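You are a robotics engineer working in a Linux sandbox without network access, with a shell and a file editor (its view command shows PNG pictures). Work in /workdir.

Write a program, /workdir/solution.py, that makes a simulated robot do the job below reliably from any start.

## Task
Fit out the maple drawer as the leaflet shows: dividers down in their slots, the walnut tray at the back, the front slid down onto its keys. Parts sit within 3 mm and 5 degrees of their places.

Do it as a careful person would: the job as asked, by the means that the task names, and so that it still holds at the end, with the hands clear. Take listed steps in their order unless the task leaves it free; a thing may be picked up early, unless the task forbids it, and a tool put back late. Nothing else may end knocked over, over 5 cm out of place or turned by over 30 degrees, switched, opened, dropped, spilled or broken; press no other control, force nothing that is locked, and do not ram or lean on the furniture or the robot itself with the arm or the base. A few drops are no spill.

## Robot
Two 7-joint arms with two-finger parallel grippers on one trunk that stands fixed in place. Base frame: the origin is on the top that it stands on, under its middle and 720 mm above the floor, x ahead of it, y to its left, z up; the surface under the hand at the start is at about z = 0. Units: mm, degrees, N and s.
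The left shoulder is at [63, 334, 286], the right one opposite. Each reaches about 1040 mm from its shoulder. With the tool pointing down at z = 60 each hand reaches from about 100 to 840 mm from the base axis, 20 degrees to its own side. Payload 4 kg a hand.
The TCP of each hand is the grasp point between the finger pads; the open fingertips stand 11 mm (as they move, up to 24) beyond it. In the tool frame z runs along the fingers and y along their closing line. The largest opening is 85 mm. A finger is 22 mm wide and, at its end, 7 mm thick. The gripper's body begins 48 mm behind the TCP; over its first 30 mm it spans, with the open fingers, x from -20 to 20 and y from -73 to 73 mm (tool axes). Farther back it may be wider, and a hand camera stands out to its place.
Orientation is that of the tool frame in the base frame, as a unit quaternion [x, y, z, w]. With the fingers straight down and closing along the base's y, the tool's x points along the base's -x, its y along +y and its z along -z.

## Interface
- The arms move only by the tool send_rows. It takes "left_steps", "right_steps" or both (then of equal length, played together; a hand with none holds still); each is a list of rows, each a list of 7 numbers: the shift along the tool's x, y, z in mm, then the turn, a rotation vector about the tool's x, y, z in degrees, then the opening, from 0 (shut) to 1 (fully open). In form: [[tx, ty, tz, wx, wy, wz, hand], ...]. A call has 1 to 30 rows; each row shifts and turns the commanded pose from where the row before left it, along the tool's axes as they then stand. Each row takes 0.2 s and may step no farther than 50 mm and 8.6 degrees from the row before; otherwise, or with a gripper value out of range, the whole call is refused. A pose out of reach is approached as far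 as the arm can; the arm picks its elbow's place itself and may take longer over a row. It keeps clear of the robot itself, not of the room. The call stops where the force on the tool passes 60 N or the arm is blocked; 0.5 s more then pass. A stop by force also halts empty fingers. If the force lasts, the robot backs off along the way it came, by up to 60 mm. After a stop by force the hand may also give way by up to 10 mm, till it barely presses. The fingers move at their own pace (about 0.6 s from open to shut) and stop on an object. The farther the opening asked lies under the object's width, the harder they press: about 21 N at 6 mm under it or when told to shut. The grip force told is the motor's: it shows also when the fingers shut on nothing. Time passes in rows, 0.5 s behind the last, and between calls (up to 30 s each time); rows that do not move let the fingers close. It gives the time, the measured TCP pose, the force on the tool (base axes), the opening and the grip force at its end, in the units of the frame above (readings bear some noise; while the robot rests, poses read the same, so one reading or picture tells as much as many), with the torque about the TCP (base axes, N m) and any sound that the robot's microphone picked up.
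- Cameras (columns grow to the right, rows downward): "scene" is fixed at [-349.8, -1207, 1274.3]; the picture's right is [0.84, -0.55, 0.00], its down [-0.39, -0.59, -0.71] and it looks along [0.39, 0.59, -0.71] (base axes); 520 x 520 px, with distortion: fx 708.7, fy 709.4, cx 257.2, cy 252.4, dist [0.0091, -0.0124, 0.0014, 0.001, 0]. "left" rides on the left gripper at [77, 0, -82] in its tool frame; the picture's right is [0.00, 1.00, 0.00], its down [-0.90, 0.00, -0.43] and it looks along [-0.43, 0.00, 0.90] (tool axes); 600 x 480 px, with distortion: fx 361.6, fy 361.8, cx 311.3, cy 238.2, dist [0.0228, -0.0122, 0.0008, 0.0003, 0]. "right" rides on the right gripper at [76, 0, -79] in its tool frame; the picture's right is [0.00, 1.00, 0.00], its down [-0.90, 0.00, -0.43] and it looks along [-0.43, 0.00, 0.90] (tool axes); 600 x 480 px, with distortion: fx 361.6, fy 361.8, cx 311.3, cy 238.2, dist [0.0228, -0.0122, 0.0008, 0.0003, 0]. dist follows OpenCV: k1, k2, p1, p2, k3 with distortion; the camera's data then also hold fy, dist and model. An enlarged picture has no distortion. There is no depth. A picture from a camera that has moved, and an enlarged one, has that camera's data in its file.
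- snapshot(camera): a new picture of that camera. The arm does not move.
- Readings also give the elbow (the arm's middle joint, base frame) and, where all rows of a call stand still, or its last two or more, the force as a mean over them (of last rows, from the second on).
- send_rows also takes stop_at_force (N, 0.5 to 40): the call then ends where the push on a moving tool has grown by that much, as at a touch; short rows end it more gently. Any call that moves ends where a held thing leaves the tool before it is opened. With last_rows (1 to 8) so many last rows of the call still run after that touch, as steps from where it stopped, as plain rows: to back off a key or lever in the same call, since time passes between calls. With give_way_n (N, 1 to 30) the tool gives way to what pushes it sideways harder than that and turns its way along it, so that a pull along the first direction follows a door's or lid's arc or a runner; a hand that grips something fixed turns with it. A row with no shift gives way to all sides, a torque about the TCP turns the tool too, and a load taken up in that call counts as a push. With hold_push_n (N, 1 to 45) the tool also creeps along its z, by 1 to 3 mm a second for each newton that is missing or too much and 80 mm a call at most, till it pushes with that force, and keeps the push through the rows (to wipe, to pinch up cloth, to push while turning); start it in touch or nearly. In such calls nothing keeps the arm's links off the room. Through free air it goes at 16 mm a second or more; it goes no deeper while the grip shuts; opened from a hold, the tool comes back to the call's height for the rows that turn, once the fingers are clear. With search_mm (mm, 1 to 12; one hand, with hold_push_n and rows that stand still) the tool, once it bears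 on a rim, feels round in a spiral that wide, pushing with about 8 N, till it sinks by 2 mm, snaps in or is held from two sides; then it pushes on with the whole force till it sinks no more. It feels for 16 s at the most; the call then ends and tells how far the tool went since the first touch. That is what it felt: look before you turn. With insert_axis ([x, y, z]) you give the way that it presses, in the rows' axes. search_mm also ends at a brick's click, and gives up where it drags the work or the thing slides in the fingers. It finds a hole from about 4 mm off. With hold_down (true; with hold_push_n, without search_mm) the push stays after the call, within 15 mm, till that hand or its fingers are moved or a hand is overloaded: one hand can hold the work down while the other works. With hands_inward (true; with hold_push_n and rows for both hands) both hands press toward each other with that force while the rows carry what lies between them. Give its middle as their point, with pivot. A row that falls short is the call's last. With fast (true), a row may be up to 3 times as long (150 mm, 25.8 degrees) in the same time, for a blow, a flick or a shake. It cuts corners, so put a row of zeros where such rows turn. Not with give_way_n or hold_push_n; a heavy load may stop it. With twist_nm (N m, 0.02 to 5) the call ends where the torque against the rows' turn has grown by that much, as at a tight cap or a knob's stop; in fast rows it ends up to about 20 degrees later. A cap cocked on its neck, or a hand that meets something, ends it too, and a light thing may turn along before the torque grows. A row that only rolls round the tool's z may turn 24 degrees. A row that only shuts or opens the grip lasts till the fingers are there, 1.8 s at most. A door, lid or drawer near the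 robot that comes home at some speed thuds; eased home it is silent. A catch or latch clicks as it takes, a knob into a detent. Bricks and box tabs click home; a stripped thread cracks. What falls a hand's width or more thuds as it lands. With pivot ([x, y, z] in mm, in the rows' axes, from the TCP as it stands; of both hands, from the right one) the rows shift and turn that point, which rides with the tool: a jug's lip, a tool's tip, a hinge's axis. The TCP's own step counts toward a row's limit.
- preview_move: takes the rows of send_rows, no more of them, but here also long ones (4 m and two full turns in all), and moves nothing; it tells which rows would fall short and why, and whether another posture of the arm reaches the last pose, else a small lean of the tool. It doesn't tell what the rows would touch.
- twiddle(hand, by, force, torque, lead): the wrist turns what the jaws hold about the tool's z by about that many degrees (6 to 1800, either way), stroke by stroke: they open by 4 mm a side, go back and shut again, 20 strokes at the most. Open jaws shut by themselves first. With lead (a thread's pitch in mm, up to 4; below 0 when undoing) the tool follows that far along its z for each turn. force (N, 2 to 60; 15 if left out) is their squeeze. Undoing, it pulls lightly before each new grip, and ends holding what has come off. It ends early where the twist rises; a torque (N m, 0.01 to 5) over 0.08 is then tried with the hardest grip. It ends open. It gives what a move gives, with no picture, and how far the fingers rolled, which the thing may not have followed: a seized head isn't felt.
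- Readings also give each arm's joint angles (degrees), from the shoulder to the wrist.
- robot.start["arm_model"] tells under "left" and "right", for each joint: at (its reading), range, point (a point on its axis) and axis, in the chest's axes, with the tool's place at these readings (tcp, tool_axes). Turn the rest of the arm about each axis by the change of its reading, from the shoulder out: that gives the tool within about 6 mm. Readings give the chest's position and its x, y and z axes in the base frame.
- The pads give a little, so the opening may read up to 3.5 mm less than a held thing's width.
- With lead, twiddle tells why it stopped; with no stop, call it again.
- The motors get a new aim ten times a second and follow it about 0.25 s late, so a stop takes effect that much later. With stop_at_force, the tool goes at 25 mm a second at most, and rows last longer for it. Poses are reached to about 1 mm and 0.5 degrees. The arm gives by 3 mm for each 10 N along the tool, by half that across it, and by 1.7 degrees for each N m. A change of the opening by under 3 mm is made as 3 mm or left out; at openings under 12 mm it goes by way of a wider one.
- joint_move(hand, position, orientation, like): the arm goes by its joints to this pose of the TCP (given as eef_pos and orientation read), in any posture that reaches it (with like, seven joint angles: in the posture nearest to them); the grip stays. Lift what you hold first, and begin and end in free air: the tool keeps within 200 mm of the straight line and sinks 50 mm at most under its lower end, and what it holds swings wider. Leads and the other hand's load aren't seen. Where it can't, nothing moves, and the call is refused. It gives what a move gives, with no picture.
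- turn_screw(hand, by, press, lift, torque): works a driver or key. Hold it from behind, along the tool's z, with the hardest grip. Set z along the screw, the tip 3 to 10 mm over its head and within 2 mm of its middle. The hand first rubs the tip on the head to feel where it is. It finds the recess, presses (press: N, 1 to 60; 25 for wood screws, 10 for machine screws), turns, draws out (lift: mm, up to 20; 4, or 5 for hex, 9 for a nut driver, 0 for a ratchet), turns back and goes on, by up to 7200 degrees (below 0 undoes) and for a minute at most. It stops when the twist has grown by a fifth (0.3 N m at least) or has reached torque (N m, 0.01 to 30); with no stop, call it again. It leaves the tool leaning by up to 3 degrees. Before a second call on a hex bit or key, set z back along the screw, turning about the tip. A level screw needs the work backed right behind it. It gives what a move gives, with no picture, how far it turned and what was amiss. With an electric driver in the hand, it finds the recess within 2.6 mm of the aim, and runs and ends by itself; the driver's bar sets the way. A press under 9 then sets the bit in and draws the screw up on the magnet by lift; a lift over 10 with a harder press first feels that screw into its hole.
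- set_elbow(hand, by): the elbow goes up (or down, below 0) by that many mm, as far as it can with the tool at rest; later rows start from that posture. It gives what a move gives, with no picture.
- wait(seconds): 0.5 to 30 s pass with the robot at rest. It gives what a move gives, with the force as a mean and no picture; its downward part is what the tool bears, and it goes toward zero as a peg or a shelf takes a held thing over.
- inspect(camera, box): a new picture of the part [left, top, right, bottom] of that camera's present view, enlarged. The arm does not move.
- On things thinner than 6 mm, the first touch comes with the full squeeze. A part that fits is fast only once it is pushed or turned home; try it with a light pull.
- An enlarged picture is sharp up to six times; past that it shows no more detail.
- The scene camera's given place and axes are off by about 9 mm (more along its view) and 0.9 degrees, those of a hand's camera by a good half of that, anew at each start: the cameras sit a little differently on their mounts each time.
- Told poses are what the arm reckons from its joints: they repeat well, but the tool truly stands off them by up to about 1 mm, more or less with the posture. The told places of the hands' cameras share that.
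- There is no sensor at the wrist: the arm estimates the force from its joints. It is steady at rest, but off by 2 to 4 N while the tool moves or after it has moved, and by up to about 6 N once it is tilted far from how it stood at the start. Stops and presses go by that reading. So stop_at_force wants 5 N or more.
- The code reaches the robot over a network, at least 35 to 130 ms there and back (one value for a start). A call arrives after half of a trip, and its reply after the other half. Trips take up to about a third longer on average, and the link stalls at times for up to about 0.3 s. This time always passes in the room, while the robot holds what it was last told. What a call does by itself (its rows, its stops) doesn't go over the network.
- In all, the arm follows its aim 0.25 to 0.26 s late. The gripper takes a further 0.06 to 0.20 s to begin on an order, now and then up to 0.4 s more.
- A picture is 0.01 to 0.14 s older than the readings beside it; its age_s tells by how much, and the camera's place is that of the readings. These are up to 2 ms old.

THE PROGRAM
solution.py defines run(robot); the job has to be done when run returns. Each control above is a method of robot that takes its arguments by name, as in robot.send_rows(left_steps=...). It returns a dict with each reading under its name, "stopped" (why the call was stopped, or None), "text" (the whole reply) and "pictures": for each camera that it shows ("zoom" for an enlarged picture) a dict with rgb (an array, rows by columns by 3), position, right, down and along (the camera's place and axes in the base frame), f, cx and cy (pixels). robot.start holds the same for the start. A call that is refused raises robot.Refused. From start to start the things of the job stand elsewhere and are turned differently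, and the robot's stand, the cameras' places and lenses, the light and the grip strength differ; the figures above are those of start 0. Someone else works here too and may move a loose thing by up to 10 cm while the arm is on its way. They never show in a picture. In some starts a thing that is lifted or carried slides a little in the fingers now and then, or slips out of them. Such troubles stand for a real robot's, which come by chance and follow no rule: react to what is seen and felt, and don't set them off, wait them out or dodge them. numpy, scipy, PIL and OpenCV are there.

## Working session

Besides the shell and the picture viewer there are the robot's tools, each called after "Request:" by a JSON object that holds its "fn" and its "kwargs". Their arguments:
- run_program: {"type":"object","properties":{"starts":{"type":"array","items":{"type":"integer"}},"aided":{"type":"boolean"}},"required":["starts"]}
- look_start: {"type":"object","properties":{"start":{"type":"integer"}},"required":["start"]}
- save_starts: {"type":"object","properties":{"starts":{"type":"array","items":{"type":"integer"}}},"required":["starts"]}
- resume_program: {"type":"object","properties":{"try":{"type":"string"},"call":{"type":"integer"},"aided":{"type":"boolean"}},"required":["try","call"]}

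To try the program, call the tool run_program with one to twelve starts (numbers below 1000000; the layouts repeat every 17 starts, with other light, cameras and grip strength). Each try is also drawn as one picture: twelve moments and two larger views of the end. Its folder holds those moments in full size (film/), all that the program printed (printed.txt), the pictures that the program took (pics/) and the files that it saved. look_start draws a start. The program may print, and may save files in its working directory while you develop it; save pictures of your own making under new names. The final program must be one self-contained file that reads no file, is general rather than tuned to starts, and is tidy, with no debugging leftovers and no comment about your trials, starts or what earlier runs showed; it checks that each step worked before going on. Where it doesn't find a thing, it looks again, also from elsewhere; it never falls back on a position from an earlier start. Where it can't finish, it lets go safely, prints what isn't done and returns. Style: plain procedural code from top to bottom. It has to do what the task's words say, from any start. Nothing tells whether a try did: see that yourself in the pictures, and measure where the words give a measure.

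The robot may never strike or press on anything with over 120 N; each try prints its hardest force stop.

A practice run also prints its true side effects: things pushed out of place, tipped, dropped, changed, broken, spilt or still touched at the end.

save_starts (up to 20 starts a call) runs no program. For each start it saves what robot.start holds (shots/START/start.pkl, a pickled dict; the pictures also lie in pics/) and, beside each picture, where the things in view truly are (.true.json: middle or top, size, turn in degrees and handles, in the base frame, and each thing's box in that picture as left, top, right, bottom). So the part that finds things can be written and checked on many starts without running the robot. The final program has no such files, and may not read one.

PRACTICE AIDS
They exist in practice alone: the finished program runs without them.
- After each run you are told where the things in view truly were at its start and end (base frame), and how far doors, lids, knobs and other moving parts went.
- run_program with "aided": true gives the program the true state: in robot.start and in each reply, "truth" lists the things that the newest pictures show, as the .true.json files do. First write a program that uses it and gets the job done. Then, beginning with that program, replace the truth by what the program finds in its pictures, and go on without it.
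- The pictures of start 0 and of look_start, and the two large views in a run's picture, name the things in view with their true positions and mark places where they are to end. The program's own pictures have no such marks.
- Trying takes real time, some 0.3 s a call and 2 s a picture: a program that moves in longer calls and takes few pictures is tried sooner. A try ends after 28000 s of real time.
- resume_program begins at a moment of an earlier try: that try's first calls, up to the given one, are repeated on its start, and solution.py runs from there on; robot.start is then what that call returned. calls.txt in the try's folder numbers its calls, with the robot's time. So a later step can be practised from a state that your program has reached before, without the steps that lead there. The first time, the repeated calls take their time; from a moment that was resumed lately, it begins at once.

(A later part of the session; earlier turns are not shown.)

```bash
cd /workdir; wc -l src/*; ls runs | tail -20; cat src/c_motion.py
```

```text
  169 src/a_geometry.py
  315 src/b_vision.py
  244 src/c_motion.py
  202 src/d_finding.py
  309 src/e_taking.py
  276 src/f_job.py
 1515 total
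018_start13
018_start14
018_start15
019_start10
019_start15
019_start16
019_start8
020_start102
020_start105
020_start111
021_start1
021_start12
021_start13
021_start2
021_start5
021_start7
022_start1
022_start12
022_start2
022_start5


# ---------------------------------------------------------------- moving

def tip(opening):
    """How far the fingertips stand beyond the TCP."""
    return 24.7 - (opening - 10.7) ** 2 / 405


def gripper_outline(opening):
    """Points on the outside of the gripper, its camera and the wrist, in the tool's frame."""
    half, end = opening / 2, tip(opening)
    edge = np.array([(11, half, end), (11, half + 7, end), (11, half + 7, end - 5.5), (11, half + 13.5, end - 6.5),
                     (11, half + 13.5, end - 37.5), (14, half + 29, end - 43), (14, half + 30.5, end - 47),
                     (14, 62 + half / 4, -63), (38, 45, -110), (45, 45, -220)])
    edge = np.vstack([np.linspace(a, b, 2 + int(min(8, norm(b - a) / 4))) for a, b in zip(edge, edge[1:])])
    points = [edge * [x, y, 1] for x in (-1, -0.5, 0, 0.5, 1) for y in (-1, 1)]
    camera = [(x, y, -60) for x in np.linspace(50, 100, 6) for y in np.linspace(-45, 45, 10)]
    return np.vstack(points + [camera])


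def gripper_blocks(opening):
    """The blocks that the gripper and the wrist fill, in the tool's frame; the camera's is the last."""
    half, end = opening / 2, tip(opening)
    blocks = [((-38, -45, -160), (38, 45, -48)), ((-48, -48, -330), (48, 48, -160))]
    for reach, inner, outer, back, ahead in ((11.5, half - 0.8, half + 14, end - 39, end + 1),
                                             (16, half - 1, half + 36, end - 64, end - 37),
                                             (20, 0, 65 + half / 4, -85, end - 62)):
        blocks += [((-reach, inner, back), (reach, outer, ahead)), ((-reach, -outer, back), (reach, -inner, ahead))]
    return np.array(blocks + [((38, -45, -130), (100, 45, -60))], float)


def new_hand(name, side):
    """A hand's pose is the one last commanded; mount is how its camera really sits."""
    return SimpleNamespace(name=name, side=side, shoulder=np.array([60.0, side * 330, 286]), parent=None,
                           pose=np.eye(4), opening=85, mount=np.eye(4), offsets=[np.zeros(6)], parked=False)


def place_of(thing):
    """A thing's pose is given in the frame of its parent: the hand or the part that bears it, if any."""
    return thing.pose if thing.parent is None else place_of(thing.parent) @ thing.pose


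def put(thing, place):
    thing.pose = place if thing.parent is None else inv(place_of(thing.parent)) @ place


def obstacles(job, *but):
    return [(t.shape.blocks, place_of(t)) for t in job.things if not t.lost and all(t is not b for b in but)]


def load_of(job, hand):
    """The corners of what a hand carries, in the tool's frame."""
    return [corner for t in job.things if t.parent is hand for corner in carry(t.pose, corners_of(t.shape.blocks))]


def told(job, hand, name):
    return job.reply[f'{hand.name}_{name}']


def told_pose(job, hand):
    return frame(Rotation.from_quat(told(job, hand, 'orientation')).as_matrix(), told(job, hand, 'eef_pos'))


def measured(job, hand):
    """The hand's last reading, less the steady offset between readings and the camera's told place."""
    pose, offset = told_pose(job, hand), np.mean(hand.offsets[-6:], 0)
    return frame(shift(0, 0, 0, *offset[3:])[:3, :3] @ pose[:3, :3], pose[:3, 3] + offset[:3])


def between(start, end, step=48.0):
    """Poses on the straight way from start to end, a row apart, without the start."""
    spin = numbers(inv(start) @ end)[3:]
    way = end[:3, 3] - start[:3, 3]
    count = int(max(1, np.ceil(norm(way) / step), np.ceil(norm(spin) / 8.4)))
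    return [frame(start[:3, :3] @ shift(0, 0, 0, *(spin * k / count))[:3, :3], start[:3, 3] + way * k / count)
            for k in range(1, count + 1)]


def follow(job, hand, poses, step=48.0, **options):
    """Send the hand through the poses. Tells whether it went all the way."""
    poses = [pose for a, b in zip([hand.pose] + poses, poses) for pose in between(a, b, step)]
    hand.parked = False
    for first in range(0, len(poses), 30):
        chain = [hand.pose] + poses[first:first + 30]
        rows = [[*map(float, numbers(inv(a) @ b)), hand.opening / 85] for a, b in zip(chain, chain[1:])]
        job.reply = job.robot.send_rows(**{hand.name + '_steps': rows}, **options)
        hand.pose = chain[-1]
        if job.reply['stopped'] or 'out of reach' in job.reply['text']:
            log('STOP', (job.reply['stopped'] or '')[:75], [l[:150] for l in job.reply['text'].split('\n') if 'reach' in l or 'meet' in l]) #dev
            hand.pose = measured(job, hand)
            return False
    return True


def move(job, hand, target, step=48.0, rest=0, **options):
    return follow(job, hand, [target] * (1 + rest), step, **options)


def set_fingers(job, hand, opening):
    hand.opening = opening
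    move(job, hand, hand.pose, rest=1)


def bearing(hand, spot):
    way = spot - hand.shoulder
    return np.degrees(np.arctan2(way[1], way[0]))


def posture(hand, pose):
    """The arm at this pose with its elbow up: wrist from shoulder, joint angles, wrist bend and turn."""
    wrist = pose[:3, 3] - 309.5 * pose[:3, 2] - hand.shoulder
    span = min(max(norm(wrist), 120), 734)
    swing = np.arctan2(wrist[1], wrist[0])
    upper = np.arctan2(norm(wrist[:2]), wrist[2]) - np.arccos((421 ** 2 + span ** 2 - 314 ** 2) / (842 * span))
    elbow = np.arccos((span ** 2 - 421 ** 2 - 314 ** 2) / (842 * 314))
    tool = Rotation.from_euler('ZY', [swing, upper + elbow]).as_matrix().T @ pose[:3, :3]
    roll, turn = np.arctan2(tool[1, 2], tool[0, 2]), np.arctan2(-tool[2, 1], tool[2, 0])
    bend = np.arctan2(norm(tool[:2, 2]), tool[2, 2])
    joints = np.degrees([-hand.side * swing, upper, 0, elbow, hand.side * roll, bend, hand.side * turn])
    return SimpleNamespace(wrist=wrist, joints=joints, bend=joints[5], turn=abs(joints[6]))


def strain(hand, pose):
    """Zero where the arm is at ease; grows as the pose nears or passes the ends of its joints."""
    arm = posture(hand, pose)
    excess = [256 - norm(arm.wrist), norm(arm.wrist) - 715, 150 - norm(arm.wrist[:2]), 140 - arm.wrist[2] - 286,
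              2 * (arm.bend - 110), 15 - arm.bend, (arm.turn - 145) / 4, 3 * (arm.turn - 166),
              3 * (170 - norm(pose[:2, 3] - hand.other.shoulder[:2]))]
    return sum(value for value in excess if value > 0)


def easiest(hand, poses):
    return min(poses, key=lambda pose: strain(hand, pose) + posture(hand, pose).turn / 100)


def within_reach(hand, pose):
    """The pose, moved level toward the shoulder or away from it as far as the arm needs."""
    wrist, out = posture(hand, pose).wrist, (pose[:3, 3] - hand.shoulder)[:2]
    out = out / norm(out)
    ahead = wrist[:2] @ out
    near, far = np.sqrt(np.maximum(np.array([266, 718]) ** 2 - wrist @ wrist + ahead ** 2, 160 ** 2))
    return shift(*(out * (np.clip(ahead, near, far) - ahead))) @ pose


def heading(pose):
    """How far a hand is turned about the upright, whatever its lean."""
    return np.degrees(np.arctan2(-pose[1, 0] - pose[0, 1], pose[1, 1] - pose[0, 0]))


def route(job, hand, target, spin, power):
    """Poses to the target: up, across above all things, and down. A high power rights the hand on the way."""
    start, load = hand.pose, load_of(job, hand)
    standing = [t for t in job.things if not t.lost and t.parent is not hand and t.parent is not hand.other]
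    safe = max([carry(place_of(t), corners_of(t.shape.blocks))[:, 2].max() + 15 for t in standing] + [100 if load else 150])
    points = np.vstack(load + [gripper_outline(hand.opening)])
    ends = [shift(z=max(0, safe - carry(pose, points)[:, 2].min())) @ pose for pose in (start, target)]
    leans = [numbers(shift(rz=-heading(pose)) @ pose @ DOWN)[3:] for pose in ends]
    way = ends[1][:3, 3] - ends[0][:3, 3]
    count = max(norm(way) / (30 if load else 45), np.hypot(spin, power * norm(leans[1] - leans[0])) / 7.5)
    poses = []
    for part in np.linspace(0, 1, int(count) + 2):
        lean = leans[0] * (1 - part) ** power + leans[1] * part ** power
        pose = shift(*(ends[0][:3, 3] + way * part), rz=heading(start) + spin * part) @ shift(0, 0, 0, *lean) @ DOWN
        placed = carry(pose, points)
        pose[2, 3] += max(0, safe - placed[:, 2].min())
        if load and np.ptp(load, axis=0).max() > 200 and abs(spin) + norm(way) > 60:
            pose[0, 3] = np.clip(pose[0, 3], 290, 400)
        poses.append(within_reach(hand, pose))
    return [within_reach(hand, ends[0])] + poses + [within_reach(hand, ends[1]), target]


def unwind(job, hand):
    """Bring the elbow back up and the shoulder back round if they have drifted. Tells whether it did."""
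    joints = posture(hand, hand.pose).joints
    if np.abs(told(job, hand, 'joint angles') - joints)[[0, 2]].max() < 45 or job.reply['stopped']:
        return False
    try:
        job.reply = job.robot.joint_move(hand=hand.name, position=told(job, hand, 'eef_pos'),
                                         orientation=told(job, hand, 'orientation'), like=joints.tolist())
    except job.robot.Refused:
        return False
    log('unwind', told(job, hand, 'joint angles'), joints.round(), numbers(inv(hand.pose) @ measured(job, hand)), job.reply['stopped']) #dev
    hand.pose = measured(job, hand)
    return not job.reply['stopped']


def travel(job, hand, target):
    """Go to a pose by the way that suits the wrist best. Tells whether the hand got there."""
    for _ in range(2):
        spin = wrap(heading(target) - heading(hand.pose))
        routes = [route(job, hand, target, turn, power)
                  for turn in (spin, spin - np.copysign(360, spin)) for power in (1, 3)]
        poses = min(routes, key=lambda poses: len(poses) + sum(strain(hand, pose) for pose in poses))
        arrived = follow(job, hand, poses + [target] * 2)
        log('travel', hand.name, target[:3, 3].round(), round(heading(target)), arrived, told(job, hand, 'joint angles')) #dev
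        if not unwind(job, hand):
            return arrived
        if arrived:
            return move(job, hand, target, rest=2)
    return False


def tool_pose(x, y, z, yaw, pitch=0.0):
    """Fingers down; at yaw 180 the camera is on the far side of the hand."""
    return shift(x, y, z, rz=yaw) @ DOWN @ shift(ry=pitch)


def view_pose(spot, yaw, distance, pitch=0.0):
    """The hand's pose that has the spot a little above the middle of its picture."""
    pose = tool_pose(0, 0, 0, yaw, pitch)
    pose[:3, 3] = spot - carry(pose @ MOUNT, distance * np.array([0, -0.15, 0.99]))
    return pose


def park(job, hand):
    """Take a hand to the side, from where its camera sees aslant what is carried over the box."""
    if not hand.parked:
        box, y = job.box.pose, hand.side * 570
        poses = [tool_pose(x, y, 290, np.degrees(np.arctan2(box[1, 3] - y, box[0, 3] - x)), -32) for x in range(200, 501, 50)]
        if not load_of(job, hand):
            hand.opening = 85
        travel(job, hand, min(poses, key=lambda pose: abs((heading(pose) - yaw_of(box)) % 90 - 45) + 3 * strain(hand, pose)))
        hand.parked = True


def look(job, hand, spot=None, span=0):
    """A view from the hand's camera where it stands; if a spot is given, of so many mm about it."""
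    if spot is None:
        view = make_view(job.robot.snapshot(camera=hand.name)['pictures'][hand.name])
    else:
        seen = carry(inv(hand.pose @ MOUNT), spot)
        size = np.array([1, 0.8]) * np.clip(360 * span / seen[2], 110, 600)
        corner = np.clip(360 * seen[:2] / seen[2] + [300, 240] - size / 2, 0, [600, 480] - size)
        box = np.r_[corner, corner + size].astype(int).tolist()
        view = make_view(job.robot.inspect(camera=hand.name, box=box)['pictures']['zoom'])
    reading = told_pose(job, hand)
    hand.offsets.append(np.r_[view.hand[:3, 3] - reading[:3, 3], numbers(view.hand @ inv(reading))[3:]])
    hand.pose = view.hand
    view.blockers = [(gripper_blocks(told(job, hand, 'opening'))[:-1], hand.pose),
                     (gripper_blocks(told(job, hand.other, 'opening')), hand.other.pose)]
    view.told, view.eye = view.eye, view.eye @ hand.mount
    note(view, hand) #dev
    return view
```

```bash
cd /workdir; cat src/e_taking.py
```

```text
# ---------------------------------------------------------------- taking a part

def holds(thing):
    """Where the fingers can take a part: a pose on it (z inward, y across), the width there, offsets, depths."""
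    length, width, height = thing.shape.size
    offsets = np.arange(8, length / 2 - 9, 8 if length < 100 else 16)
    offsets = np.r_[0, offsets, -offsets]
    if thing.kind == 'tray':
        return [(shift(y=y) @ DOWN, 8, offsets, range(10, 22, 2)) for y in (-48, 48)]
    if thing.kind == 'front':
        found = [(shift(0, -32, -52.5, rx=-90) @ shift(rz=turn), 22, [0], (14, 10)) for turn in range(0, 180, 30)]
        edge, width, depths = shift(y=-3), 22, (14, 22, 30)
    else:
        found = [(shift(0, 3 * side, -height / 2, rx=90 * side), height, offsets, (3.5, 5, 10)) for side in (-1, 1)]
        edge, depths = np.eye(4), range(10, 22, 2)
    return found + [(edge @ DOWN, width, offsets, depths), (edge @ shift(z=-height), width, offsets, depths[::2])] + [
        (edge @ shift(end * length / 2, 0, -height / 2, ry=-90 * end), width, [0], depths[::2]) for end in (-1, 1)]


def grips(thing):
    """Ways to take a part as it lies, the best first. Only a grip on its top, near the middle, is fit to seat it."""
    place, found = thing.pose if thing.parent is None else np.eye(4), []
    leans = {lean: shift(ry=lean) for lean in range(-60, 61, 5)}
    for hold, width, offsets, depths in holds(thing):
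        _, across, inward = -(place @ hold)[2, :3]
        slope = -np.degrees(np.arctan2(across, inward)) if inward > -0.5 and abs(across) > 0.05 else 0
        for roll, lean, turn in product({0, *np.clip([slope / 2, slope], -35, 35)}, leans, (np.eye(4), HALF_TURN)):
            slant, finish = shift(rx=roll), turn @ leans[lean] @ shift(z=-tip(width))
            tilt = np.degrees(np.arccos(np.clip(-(place @ hold @ slant @ finish)[2, 2], -1, 1)))
            if tilt > 70 or (abs(lean) > 25 and tilt > abs(lean) - 1):
                continue
            for offset, depth in product(offsets, depths):
                at, sunk = hold @ frame(np.eye(3), [offset, 0, 0]), frame(np.eye(3), [0, 0, depth]) @ finish
                fit = hold[2, 2] < -0.9 and abs(offset) <= min(40, thing.shape.size[0] / 4)
                cost = tilt / 4 + abs(lean) / 4 + abs(roll) / 2 - depth + (abs(offset) / 3 if fit else 45 + abs(abs(offset) - 36) / 2)
                deeper = frame(np.eye(3), [0, 0, width / 2 * abs(np.sin(np.radians(roll)))])
                found.append(SimpleNamespace(cost=cost, fit=fit, width=width, opening=width + 9 + abs(roll) / 3,
                                             reach=at @ slant @ deeper @ sunk, grip=at @ sunk))
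    return sorted(found, key=lambda option: option.cost)


def way_back(pose):
    """The steepest way in which open fingers come off what they straddle."""
    way = np.array([0, 0, 1]) - pose[2, 1] * pose[:3, 1]
    return way / norm(way) if pose[2, 2] < -0.8 else -pose[:3, 2]


def seat_cost(job, hand, thing, grip, width, parent, seat):
    """What it costs to seat a part that is held in this way; infinite where the hand has no room."""
    final = place_of(parent) @ seat @ shift(z=STOP_SHORT.get(thing.kind, 0)) @ grip
    room = clearance(carry(final, gripper_outline(width + 6)), obstacles(job, thing) + job.racks + [LEAFLET])
    effort = strain(hand, final) + strain(hand, shift(z=110) @ final) + posture(hand, final).turn / 100
    return effort + 5 * max(0, 3 - room) if room > 0.5 else np.inf


def choose_grip(job, hands, thing, parent, seats):
    """The hand and the grip that reach a part with ease and have room; None if there is none."""
    place = place_of(thing)
    others = obstacles(job) + job.racks + [TABLE, LEAFLET]
    if thing.parent is hands[0].other:
        others.append((gripper_blocks(told(job, thing.parent, 'opening')) + [[-2], [2]], thing.parent.pose))
    best, least = None, 150
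    for option, hand in product(grips(thing), hands):
        pose = place @ option.reach
        total = option.cost + 6 * (hand.parked and not hand.other.parked)
        if option.cost > least:
            break
        total += 15 * sum(norm(pose - failed) < 9 for failed in job.failed)
        effort = strain(hand, pose) + strain(hand, shift(*(110 * way_back(pose))) @ pose)
        total += effort
        if total > least or (effort > 30 and thing.tumbled):
            continue
        outline = carry(pose, gripper_outline(option.opening))
        room = clearance(outline, others)
        if room < 0.5 or min(clearance(outline + gap * way_back(pose), others) for gap in (10, 25, 50)) < 0.5:
            continue
        total += 5 * max(0, 3 - room)
        if option.fit and total < least:
            total += min(60, *(seat_cost(job, hand, thing, option.grip, option.width, parent, seat) for seat in seats))
        if total < least:
            best, least = SimpleNamespace(hand=hand, **vars(option)), total
            best.note = f'room {room:.1f} turn {posture(hand, pose).turn:.0f}' #dev
    if best: log('grip', thing.kind, best.hand.name, 'fit' if best.fit else 'UNFIT', f'{best.cost:.0f}/{least:.0f} w {best.width}', numbers(DOWN @ best.grip @ shift(z=tip(best.width))).round(), best.note) #dev
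    return best


def holding(job, hand, thing):
    """Whether the part is still between the fingers. If not, it is lost, and the hand rises."""
    if thing.parent is hand and told(job, hand, 'opening') < 2.5:
        log('DROPPED', thing.kind, hand.pose[:3, 3]) #dev
        let_go(job, hand, thing, 12)
        thing.lost = True
    return thing.parent is hand


def let_go(job, hand, thing, opening):
    """Open the fingers and draw them off the part."""
    if thing.parent is hand:
        thing.pose, thing.parent = place_of(thing), None
    set_fingers(job, hand, opening)
    move(job, hand, shift(*(45 * way_back(hand.pose))) @ hand.pose, 15)


def pick(job, thing, plan):
    """Come near, look once more, feel the way down and shut the fingers. Tells whether they hold the part."""
    hand = plan.hand
    hand.opening = plan.opening
    pose = place_of(thing) @ plan.reach
    job.failed.append(pose)
    if not travel(job, hand, shift(*(110 * way_back(pose))) @ pose):
        return False
    axes = np.abs(place_of(thing)[:3, :3].T @ pose[:3, :3])
    doubt = np.r_[axes @ [0.7, 2, 0.3], axes @ [0.1, 0.05, 0.5]]
    if refit(job, [look(job, hand)], thing, 1.3 * doubt, doubt) < GOOD_SCORE - 0.07:
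        return False
    pose = place_of(thing) @ plan.reach
    move(job, hand, shift(*(60 * way_back(pose))) @ pose)
    move(job, hand, pose, 5, 2, stop_at_force=10)
    if norm(measured(job, hand)[:3, 3] - pose[:3, 3]) < 4:
        set_fingers(job, hand, 0)
        log('closed', told(job, hand, 'opening'), told(job, hand, 'grip_force'), numbers(inv(pose) @ measured(job, hand)), told(job, hand, 'ft_force')) #dev
        if -3.5 < told(job, hand, 'opening') - plan.width < (3.5 if thing.parent is None else 10):
            missed = numbers(inv(measured(job, hand)) @ pose) * [1, 0, 1, 0, 1, 0]
            thing.parent, thing.pose, thing.width = hand, shift(*missed) @ inv(plan.grip), plan.width
            job.failed.pop()
            return True
    let_go(job, hand, thing, plan.opening)
    return False


def lift(job, hand, thing):
    """Raise a part off what bears it, setting it level if it nearly is."""
    place = place_of(thing)
    corners = corners_of(thing.shape.blocks)
    aim = level(place) if place[2, 2] > 0.9 and abs(place[2, 1]) < 0.1 else place
    rise = 25 + (carry(place, corners) - carry(aim, corners))[:, 2].max()
    free = move(job, hand, shift(z=rise) @ aim @ inv(thing.pose), 5, stop_at_force=22)
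    if holding(job, hand, thing) and not free:
        job.failed.append(hand.pose)
        let_go(job, hand, thing, thing.width + 9)
    return thing.parent is hand


def level_ways(lengths):
    return [length * np.array([np.cos(a), np.sin(a), 0]) for length in lengths for a in np.radians(range(0, 360, 30))]


def roomiest_way(job, thing, others):
    """The shift that takes a part clear of walls and within easy reach."""
    points, middle = carry(thing.pose, thing.shape.points[::2]), middle_of(thing)
    walls = [(block[None], place) for blocks, place in others for block in blocks
             if block[1, 2] + place[2, 3] > points[:, 2].min() + 3]

    def merit(way):
        rooms = [clearance(points + share * way, walls) for share in np.linspace(1, 0, 1 + int(norm(way) / 12), False)]
        reach = min(strain(hand, tool_pose(*middle + way, bearing(hand, middle + way) + 180)) for hand in job.hands)
        return min(50, rooms[0]) + 20 * min(0, *rooms) - reach - norm(way) / 20

    return max(level_ways((15, 30, 45, 80, 120)), key=merit)


def nudge(job, thing):
    """Press the shut fingertips on a part that they can't get round, and slide it to a better place."""
    length, _, height = thing.shape.size
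    others = obstacles(job, thing) + job.racks + [LEAFLET]
    way, middle, up = roomiest_way(job, thing, others + [TRUNK]), middle_of(thing), thing.pose[2, :3] + 1e-9
    inside = np.array([(x * length, 0, z * height) for x in (0, -0.25, 0.25) for z in (0, -0.3, 0.3)])
    inside += np.outer(((np.sign(up) * thing.shape.size / 2 - inside) / up).min(1), up)
    hand, outline, poses = free_hand(job, middle), gripper_outline(0), []
    for lean, yaw in product((0, 15, 30, 45), range(0, 360, 30)):
        turn = shift(rz=bearing(hand, middle)) @ shift(ry=lean) @ tool_pose(0, 0, 0, yaw)
        points = carry(turn, outline)
        lowest = points[points[:, 2] < points[:, 2].min() + 0.5].mean(0)
        poses += [shift(*spot - lowest) @ turn for spot in carry(thing.pose, inside - [0, 0, height / 2])]

    def effort(pose):
        return norm(pose[:3, 3] - middle) / 5 + 30 * pose[2, 2] + posture(hand, pose).turn / 50 + sum(
            strain(hand, end) + 5 * max(0, 2 - clearance(carry(end, outline), others)) for end in (pose, shift(*way) @ pose))

    pose = min(poses, key=effort)
    log('hold: nudge', way, round(effort(pose)), pose[2, 2]) #dev
    hand.opening, thing.lost = 0, True
    if travel(job, hand, shift(z=110) @ pose) and move(job, hand, shift(z=25) @ pose):
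        if not move(job, hand, shift(z=-6) @ pose, 4, stop_at_force=8):
            move(job, hand, shift(z=-2) @ hand.pose, rest=1)
            move(job, hand, shift(*way) @ hand.pose, 5, stop_at_force=15)
        log('nudged', (hand.pose - pose)[:3, 3], told(job, hand, 'ft_force')) #dev
        move(job, hand, shift(z=80) @ hand.pose, 15)
        thing.pose = shift(*way) @ thing.pose


def set_down(job, hand, thing):
    """Put what the hand holds on the freest spot of the table, to be looked for and taken anew."""
    points = np.vstack([carry(thing.pose, thing.shape.points[::3]), gripper_outline(thing.width + 9)[::3]])
    others = obstacles(job, thing) + job.racks + [LEAFLET, TRUNK]
    poses = [tool_pose(x, y, points[:, 2].max(), yaw)
             for x in range(150, 551, 50) for y in range(-450, 451, 50) for yaw in range(0, 360, 30)]
    pose = min(poses, key=lambda pose: strain(hand, pose) - 3 * min(50, clearance(carry(pose, points), others)))
    log('hold: set down', numbers(pose)) #dev
    park(job, hand.other)
    if travel(job, hand, shift(z=25) @ pose):
        move(job, hand, shift(z=-5) @ pose, 4, stop_at_force=8)
    if holding(job, hand, thing):
        let_go(job, hand, thing, thing.width + 9)
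    thing.lost, job.jams, job.bias = True, 0, 0


def side_views(job, hand, thing, parent):
    """Two views of a part that the other hand holds, each set right by the looks of the parent under it."""
    place, spot = place_of(thing), middle_of(thing) - [0, 0, 20]
    guess, others = place_of(parent), obstacles(job, parent)
    poses = [view_pose(spot, yaw, distance, pitch) for yaw in range(0, 360, 10) for distance in (480, 560) for pitch in (-30, -42)]
    sights = np.array([spot - (pose @ MOUNT)[:3, 3] for pose in poses]) * [1, 1, 0]
    sights /= norm(sights, axis=1, keepdims=True)
    costs = [strain(hand, pose) + posture(hand, pose).turn / 20 + max(0, 200 - hand.side * (pose[1, 3] - spot[1]))
             + max(0, abs(pose[0, 3] - 350) - 190) for pose in poses] - 50 * np.abs(sights @ place[:3, 1])
    views = []
    for _ in range(2):
        best = costs.argmin()
        costs += 100 * np.maximum(0, sights @ sights[best] - 0.6)
        travel(job, hand, poses[best])
        view = look(job, hand, spot, max(320, thing.shape.size[0] + 70))
        watched(job, view, hand.other, thing) #dev
        seen, score = settle([view], parent.shape, guess, (3, 3, 3, 0, 0, 0.3), others, 1500)
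        seen = refine([view], parent.shape, seen, (2, 2, 2, 0.05, 0.05, 0.2), others, guess)
        log('anchor', round(score, 2), (seen - guess)[:3, 3], sights[best] @ place[:3, :3]) #dev
        view.eye = guess @ inv(seen) @ view.eye
        if score > GOOD_SCORE - 0.07:
            views.append(view)
    return views


def watch(job, hand, thing, parent):
    """See how a part hangs over its parent, for it may have slid in the fingers. Tells whether it was found."""
    views, others = side_views(job, hand.other, thing, parent), obstacles(job, thing)
    place, pads = place_of(thing), hand.pose @ shift(z=tip(thing.width) - 10)
    spread = np.array([5, 1, 12, 6 * (thing.kind == 'tray'), 8, 0.3])
    starts = [(place, 0.15), (place, 0.4)] + [(pads @ shift(ry=turn) @ inv(pads) @ place, 1)
                                              for turn in (range(-60, 61, 12) if job.jams else (0, -12, 12))]
    pose, score = max((settle(views, thing.shape, start, spread * share, others, 1500) for start, share in starts),
                      key=lambda entry: entry[1])
    if score < GOOD_SCORE - 0.07:
        return False
    pose = refine(views, thing.shape, pose, np.maximum(spread / 4, [0, 1, 0, 0, 0, 0.2]), others)
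    ways = flips(thing.shape)[::{'tray': 4, 'slat': 4, 'front': 2}.get(thing.kind, 1)]
    scores = [score_of(views, thing.shape, pose @ way, others) for way in ways]
    log('SLIDE', round(score, 2), numbers(inv(place) @ pose), np.round(scores, 2)); [show(view, [(thing.shape, pose, others)], 'obs') for view in views] #dev
    if thing.tumbled and max(scores) > scores[0] + 0.03:
        pose = pose @ ways[np.argmax(scores)]
    put(thing, pose)
    return True


def hold_out(job, thing):
    """Bring a held part to where the other hand can take it. Gives that hand's pose on it, if it has room."""
    giver, taker = thing.parent, thing.parent.other
    blocks = [(gripper_blocks(thing.width), inv(thing.pose))]
    grip = next((way.grip for way in grips(thing) if clearance(carry(way.grip, gripper_outline(way.opening)), blocks) > 6), None)
    if grip is None:
        return None

    def effort(place):
        first, second = place @ inv(thing.pose), place @ grip
        wrists = [pose[:3, 3] - 310 * pose[:3, 2] for pose in (first, second)]
        return (strain(giver, first) + min(strain(taker, pose) + strain(taker, pose @ shift(z=-150))
                                           for pose in (second, second @ HALF_TURN))
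                + max(0, 400 - giver.side * (wrists[0][1] - wrists[1][1])) / 10
                + sum(max(0, wrist[0] - 480) for wrist in wrists) / 5
                + 20 * max(first[2, 2], second[2, 2]) + abs(place[2, 0]) * thing.shape.size[0] / 10)

    turns = Rotation.random(2500, random_state=job.jams).as_matrix()
    place = min((frame(turn, [370, 0, 220]) @ shift(z=thing.shape.size[2] / 2) for turn in turns), key=effort)
    log('hold out', effort(place), numbers(place), numbers(DOWN @ grip)) #dev
    if not travel(job, giver, place @ inv(thing.pose)):
        return None
    return easiest(taker, [place @ grip @ turn @ shift(z=-150) for turn in (np.eye(4), HALF_TURN)])


def hand_over(job, thing, parent, seats):
    """Pass a part to the other hand, which takes it by its top. It may have swung about the fingers."""
    giver, taker, width = thing.parent, thing.parent.other, thing.width
    near = hold_out(job, thing)
    job.jams += 1
    if not holding(job, giver, thing) or near is None:
        return
    views = [look(job, taker, middle_of(thing), 450)]
    travel(job, taker, near)
    views.append(look(job, taker))
    pivot = shift(*carry(inv(thing.pose), [0, 0, tip(width) - 8]))
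    swing = (30, 10, 15) if thing.kind == 'front' else 5 + 20 * np.abs(thing.pose[1, :3]) + [10, 0, 0]
    pose, score = settle(views, group_shape([(thing.shape, inv(pivot))]), place_of(thing) @ pivot, (4, 4, 4, *swing),
                         obstacles(job, thing), 5000)
    log('swing', round(score, 2), numbers(inv(place_of(thing) @ pivot) @ pose)) #dev
    if score > GOOD_SCORE - 0.07:
        put(thing, pose @ inv(pivot))
        refit(job, views, thing, (2, 2, 2, 4, 2, 2), (3, 3, 3, 5, 3, 3))
    true_held(job, views[-1], thing) #dev
    plan = choose_grip(job, [taker], thing, parent, seats)
    if plan and pick(job, thing, plan):
        let_go(job, giver, thing, width + 12)
        park(job, giver)
        holding(job, taker, thing)
        job.jams -= plan.fit
    else:
        park(job, taker)
        set_fingers(job, giver, 0)
        holding(job, giver, thing)
```

```bash
cd /workdir; cat src/f_job.py
```

```text
# ---------------------------------------------------------------- the job

# How far above its seat a part meets the mouth of a slot, a notch or a key.
MOUTHS = {'long': (77,), 'cross': (77, 20), 'middle': (40, 20), 'side': (77, 40, 20),
          'tray': (37,), 'slat': (28,), 'front': (70,)}
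# The front is let go before the inner finger meets the box, and pushed the rest of the way.
STOP_SHORT = {'front': 13}
FRONT_SEAT = shift(0, -133.5, 21)
TRAY_SEAT = shift(0, 59.8, -4)


def drag(job, thing, way):
    """Take the box or the tray by a wall, and slide it along on what bears it."""
    place, (length, width, _), wall = place_of(thing), thing.shape.size, 12 if thing is job.box else 8
    hand = free_hand(job, place[:3, 3] - 150 * way / norm(way))
    others = obstacles(job) + [LEAFLET]
    poses = [place @ shift(rz=side) @ shift(along, (wall - (length if side % 180 else width)) / 2, tip(wall) - 16, rz=turn) @ DOWN
             for side in range(0, 360, 90) for along in (0, -33, 33) for turn in (0, 180)]
    grip = min(poses, key=lambda pose: strain(hand, pose) + posture(hand, pose).turn / 50
               + norm(np.cross(pose[:3, 3] - place[:3, 3], way / norm(way))) / 10
               + 20 * max(0, 2 - clearance(carry(pose, gripper_outline(wall + 14)), others)))
    hand.opening = wall + 14
    travel(job, hand, shift(z=110) @ grip)
    if still_there(job, [look(job, hand)], thing):
        grip = place_of(thing) @ inv(place) @ grip
        move(job, hand, shift(z=25) @ grip)
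        if move(job, hand, grip, stop_at_force=12):
            set_fingers(job, hand, 0)
            move(job, hand, shift(*way) @ grip, 3, 2, stop_at_force=25)
            put(thing, shift(*(measured(job, hand) - grip)[:2, 3]) @ place_of(thing))
        let_go(job, hand, thing, wall + 14)
    spot = job.box.pose[:3, 3]
    travel(job, hand, within_reach(hand, view_pose(spot, bearing(hand, spot) + 180, 340)))
    views = [look(job, hand)]
    if not still_there(job, views, job.box):
        find_box(job, hand)
    elif thing is not job.box:
        refit(job, views, thing, (3, 5, 1, 0, 0, 1), (3, 5, 0.5, 0.1, 0.1, 1))


def make_room(job):
    """Slide the box a little if the hand would not fit between it and a rack, or the front not before it."""
    box = job.box
    waiting = [t for t in job.things if t.parent is None and not t.lost and t is not box]
    racked = [t for t in waiting if t.shape.size[1] == 6 and abs(t.pose[2, 3] - 6 - t.shape.size[2]) < 3 and t.pose[2, 2] > 0.99]
    fingers = [carry(t.pose @ shift(z=tip(6) - 14) @ DOWN, gripper_outline(15)[:-60]) for t in racked]
    fingers = np.vstack(fingers + [[(0, 0, 999)]])
    front = carry(box.pose @ FRONT_SEAT, [(x, y, -100) for x in np.linspace(-155, 155, 32) for y in (-13, 8)])
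    walls = carry(box.pose, block_shape([((-150, -131, -80), (150, 125, -70))], 10).points)
    solids = [(t.shape.blocks, t.pose) for t in waiting] + job.racks + [LEAFLET]

    def shortfall(way):
        rooms = (clearance(fingers - way, [(box.shape.blocks, box.pose)]), clearance(front + way, job.racks))
        return sum(max(0, 2.5 - room) for room in rooms) + max(0, -clearance(walls + way, solids)) / 3

    if shortfall(np.zeros(3)) > 1:
        way = min(level_ways(range(4, 45, 4)), key=lambda way: norm(way) + 20 * shortfall(way))
        log('room', shortfall(np.zeros(3)), way, shortfall(way)) #dev
        if shortfall(way) < shortfall(np.zeros(3)) - 1:
            drag(job, box, way * (1 + 3 / norm(way)))


def line_up(job, hand, thing, parent):
    """See in one picture how the part sits in the hand and where the box stands. Tells whether that is found."""
    views = [look(job, hand)]
    true_held(job, views[-1], thing) #dev
    if thing.width == 6:
        refit(job, views, thing, (0, 1, 0, 0, 0, 0.5), (0.03, 1, 0.03, 0.02, 0.02, 0.5))
    if not still_there(job, views, job.box):
        return False
    if parent is not job.box:
        refit(job, views, parent, (3, 5, 1, 0, 0, 1), (3, 5, 0.5, 0.1, 0.1, 1))
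    return True


def sway(kind, row, height):
    """A small to and fro of a part at this height over its seat; it keeps off a wall till it is past its rim."""
    side, along, twist = np.sin(2 * np.pi * row / np.array([8, 10, 13]))
    x, y = 1.1 * along, 1.2 * side
    if kind == 'front':
        return shift(1.8 * along, 1.3 + 0.6 * side)
    if kind == 'side':
        x += np.interp(height, (10, 16, 24, 30, 66, 73), (0, 0.7, 0.7, 0, 0, -1))
    if kind == 'tray':
        y = np.interp(height, (22, 32), (0.5, -2.5)) + 0.4 * side
    return shift(x, y, rz=np.degrees(1.44 * twist / SHAPES[kind].size[0]))


def lower(job, hand, thing, goal):
    """Let a part down, swaying all the while and slowly at each mouth. Gives the height left above its seat."""
    mouths, end = MOUTHS[thing.kind], STOP_SHORT.get(thing.kind, -1.5)
    heights = [mouths[0] + 4]
    while heights[-1] > end:
        heights.append(max(end, heights[-1] - (0.33 if any(abs(heights[-1] - mouth) < 4 for mouth in mouths) else 1.5)))
    facing = shift(rz=0 if goal[:3, 1] @ job.box.pose[:3, 1] > 0 or thing.kind != 'tray' else 180)
    poses = []
    for row, z in enumerate(heights + [end] * 2):
        aside = numbers(facing @ sway(thing.kind, row, z) @ facing) * min(1, (z - end) / 6)
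        poses.append(goal @ shift(z=z) @ shift(*aside) @ inv(thing.pose))
    follow(job, hand, poses, stop_at_force=12)
    log('LOWERED', 1, numbers(inv(goal) @ measured(job, hand) @ thing.pose), told(job, hand, 'ft_force')) #dev
    return (inv(goal) @ measured(job, hand) @ thing.pose)[2, 3] - end


def insert(job, hand, thing, parent, seats):
    """Carry a part over its seat, line it up and let it down. Gives the seat where it was let go, if it was."""
    entry, aside = MOUTHS[thing.kind][0], -6 * (thing.kind == 'front')
    seat = min(seats, key=lambda seat: seat_cost(job, hand, thing, inv(thing.pose), thing.width, parent, seat))

    def over(height, y=aside):
        return place_of(parent) @ seat @ shift(0, y, height) @ inv(thing.pose)

    hover = 110 + thing.shape.size[2] - (place_of(parent) @ seat)[2, 3]
    if not travel(job, hand, over(hover)):
        job.jams += 2
    if not holding(job, hand, thing) or job.reply['stopped'] or not line_up(job, hand, thing, parent):
        return None
    before = thing.pose
    if not watch(job, hand, thing, parent) and job.jams:
        job.jams += 2
        return None
    slide = numbers(inv(before) @ thing.pose)
    if norm(slide[3:]) > 30:
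        return None
    if job.jams and abs(slide[4]) > 3:
        job.bias = np.clip(job.bias + 0.6 * np.sign(slide[4]), -1.5, 1.5)
    goal = place_of(parent) @ seat
    move(job, hand, over(hover))
    move(job, hand, over(entry + 7), 5, 2, stop_at_force=12)
    if not holding(job, hand, thing) or not line_up(job, hand, thing, parent):
        return None
    moved = numbers(inv(goal) @ place_of(parent) @ seat)
    log('moved', moved) #dev
    across = moved * [0, 1, 0, 0, 0, 1] * (thing.width == 6)
    if norm(moved[:3]) < 5 and lower(job, hand, thing, goal @ shift(*across) @ shift(job.bias)) < 7.5:
        if not holding(job, hand, thing):
            return None
        let_go(job, hand, thing, thing.width + 7)
        return seat
    job.jams += 1
    if holding(job, hand, thing):
        move(job, hand, shift(z=hover - (inv(goal) @ place_of(thing))[2, 3]) @ hand.pose, 5, stop_at_force=25)
        holding(job, hand, thing)
    return None


def push_home(job, hand, place):
    """Push a part down with the shut fingertips on the middle of its top."""
    set_fingers(job, hand, 0)
    pose = min([place @ shift(z=tip(0), rz=turn) @ DOWN for turn in (0, 180)], key=lambda pose: norm(pose - hand.pose))
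    move(job, hand, shift(z=25) @ pose)
    move(job, hand, shift(z=-6) @ pose, 3, 2, stop_at_force=18)
    log('pushed', numbers(inv(pose) @ measured(job, hand)), told(job, hand, 'ft_force')) #dev
    move(job, hand, shift(z=40) @ pose, 15)


def look_at_seat(job, hand, thing, parent, seat):
    """Look at a part that was let go from both sides; it is lost if it doesn't show near its seat."""
    thing.pose, views = place_of(parent) @ seat, []
    above = shift(z=40 + 0.35 * thing.shape.size[0]) @ hand.pose
    for side in (-60, 60):
        move(job, hand, within_reach(hand, above @ shift(y=side)), rest=2)
        views.append(look(job, hand))
    still_there(job, views, job.box)
    if parent is not job.box:
        refit(job, views, parent, (2, 2, 1, 0, 0, 0.5), (3, 3, 0.7, 0.2, 0.2, 1))
    thing.pose = place_of(parent) @ seat
    thing.lost = refit(job, views, thing, (1, 1, 4, 0, 3, 0.5), (1, 1, 5, 0.5, 3, 0.5)) < GOOD_SCORE


def seat_taken(thing, parent, seats):
    """The seat that a part is in, if any. It can stand too high, but not too low."""
    corners = corners_of(thing.shape.blocks)
    for seat in seats:
        gaps = carry(inv(place_of(parent) @ seat) @ place_of(thing), corners) - corners
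        if np.abs(gaps[:, :2]).max() < 3 and -4 < gaps[:, 2].mean() < 2.2 and gaps[:, 2].max() < 3.5:
            return seat
    return None


def fit_part(job, thing, parent, seats):
    """Bring a part into one of the seats, whatever befalls it on the way."""
    job.failed, job.tried, job.jams, job.bias = [], [], 0, 0
    for _ in range(40):
        hand = next((hand for hand in job.hands if thing.parent is hand), None)
        if job.box.lost:
            find_box(job, hand or free_hand(job, job.box.pose[:3, 3]))
            make_room(job)
        elif hand is None and any(t.lost for t in job.things):
            search(job, thing if thing.lost else next(t for t in job.things if t.lost))
        elif hand is None:
            seat = seat_taken(thing, parent, seats)
            if seat is not None:
                thing.parent, thing.pose, thing.seated = parent, seat, True
                return
            job.tried.append(middle_of(thing))
            plan = choose_grip(job, job.hands, thing, parent, seats)
            if plan is None or (thing.tumbled and tries_at(job, middle_of(thing)) == 3):
                nudge(job, thing)
                continue
            park(job, plan.hand.other)
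            thing.lost = not (pick(job, thing, plan) and lift(job, plan.hand, thing))
            if not thing.lost:
                job.tried = []
            tried(job, thing) #dev
        elif job.jams > 3:
            set_down(job, hand, thing)
        elif min(seat_cost(job, hand, thing, inv(thing.pose), thing.width, parent, seat) for seat in seats) > 60 or not by_top(thing):
            hand_over(job, thing, parent, seats)
        else:
            park(job, hand.other)
            seat = insert(job, hand, thing, parent, seats)
            if seat is not None:
                if thing.kind in STOP_SHORT:
                    push_home(job, hand, place_of(parent) @ seat)
                look_at_seat(job, hand, thing, parent, seat)
    raise RuntimeError(f'a {thing.kind} part does not go into its place')


def by_top(thing):
    """Whether a part is held by its faces, from its top and near its middle."""
    grip = inv(thing.pose)
    return abs(grip[1, 1]) > 0.9 and grip[2, 2] < -0.4 and abs(carry(grip, [0, 0, 20])[0]) < min(48, thing.shape.size[0] / 4 + 6)


def both_ways(seat):
    return [seat, seat @ HALF_TURN]


# The leaflet's steps: the part, what it goes into, and the seats that it may take.
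STEPS = ([('long', 'box', [shift(x, 0, -37, rz=90)]) for x in (-46, 46)]
         + [('cross', 'box', both_ways(shift(0, y, -37))) for y in (64, 12)]
         + [('middle', 'box', both_ways(shift(0, -70, -37)))]
         + [('side', 'box', [shift(92.3, -40, -37), shift(-92.3, -40, -37, rz=180)])] * 2
         + [('tray', 'box', both_ways(TRAY_SEAT))]
         + [('slat', 'tray', [seat for x in (-65.8, 0, 65.8) for seat in both_ways(shift(x, rz=90))])] * 3
         + [('front', 'box', [FRONT_SEAT])])


def assemble(job):
    for kind, into, seats in STEPS[sum(t.seated for t in job.things):]:
        log('=====', kind); checkpoint(job) #dev
        thing = next(t for t in job.things if t.kind == kind and not t.seated)
        parent = next(t for t in job.things if t.kind == into)
        taken = [t.pose[:3, 3] for t in job.things if t.parent is parent]
        make_room(job)
        fit_part(job, thing, parent, [seat for seat in seats if all(norm(seat[:3, 3] - spot) > 20 for spot in taken)])
        if into == 'tray' and parent.pose[1, 3] < TRAY_SEAT[1, 3] - 1.5:
            log('room tray', numbers(parent.pose)) #dev
            drag(job, parent, job.box.pose[:3, 1] * (TRAY_SEAT[1, 3] + 0.7 - parent.pose[1, 3]))


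def run(robot):
    left, right = new_hand('left', 1), new_hand('right', -1)
    left.other, right.other = right, left
    job = SimpleNamespace(robot=robot, reply=robot.start, hands=[left, right], things=[], racks=[], failed=[], tried=[], jams=0, bias=0)
    job.box = new_thing(job, 'box', shift(350, 0, 85), lost=True)
    for hand in job.hands:
        hand.pose = measured(job, hand)
        if 'STATE' not in globals(): #dev
         unwind(job, hand)
    job = resumed(job) #dev
    try:
        if not job.racks: #dev
         take_stock(job)
        assemble(job)
    except (RuntimeError, robot.Refused) as trouble:
        print(f'Stopped: {trouble}. Not fitted:', ', '.join(step[0] for step in STEPS[sum(t.seated for t in job.things):]))
        log(traceback.format_exc()) #dev
    for hand in job.hands:
        for thing in job.things:
            if thing.parent is hand:
                set_down(job, hand, thing)
        park(job, hand)
```

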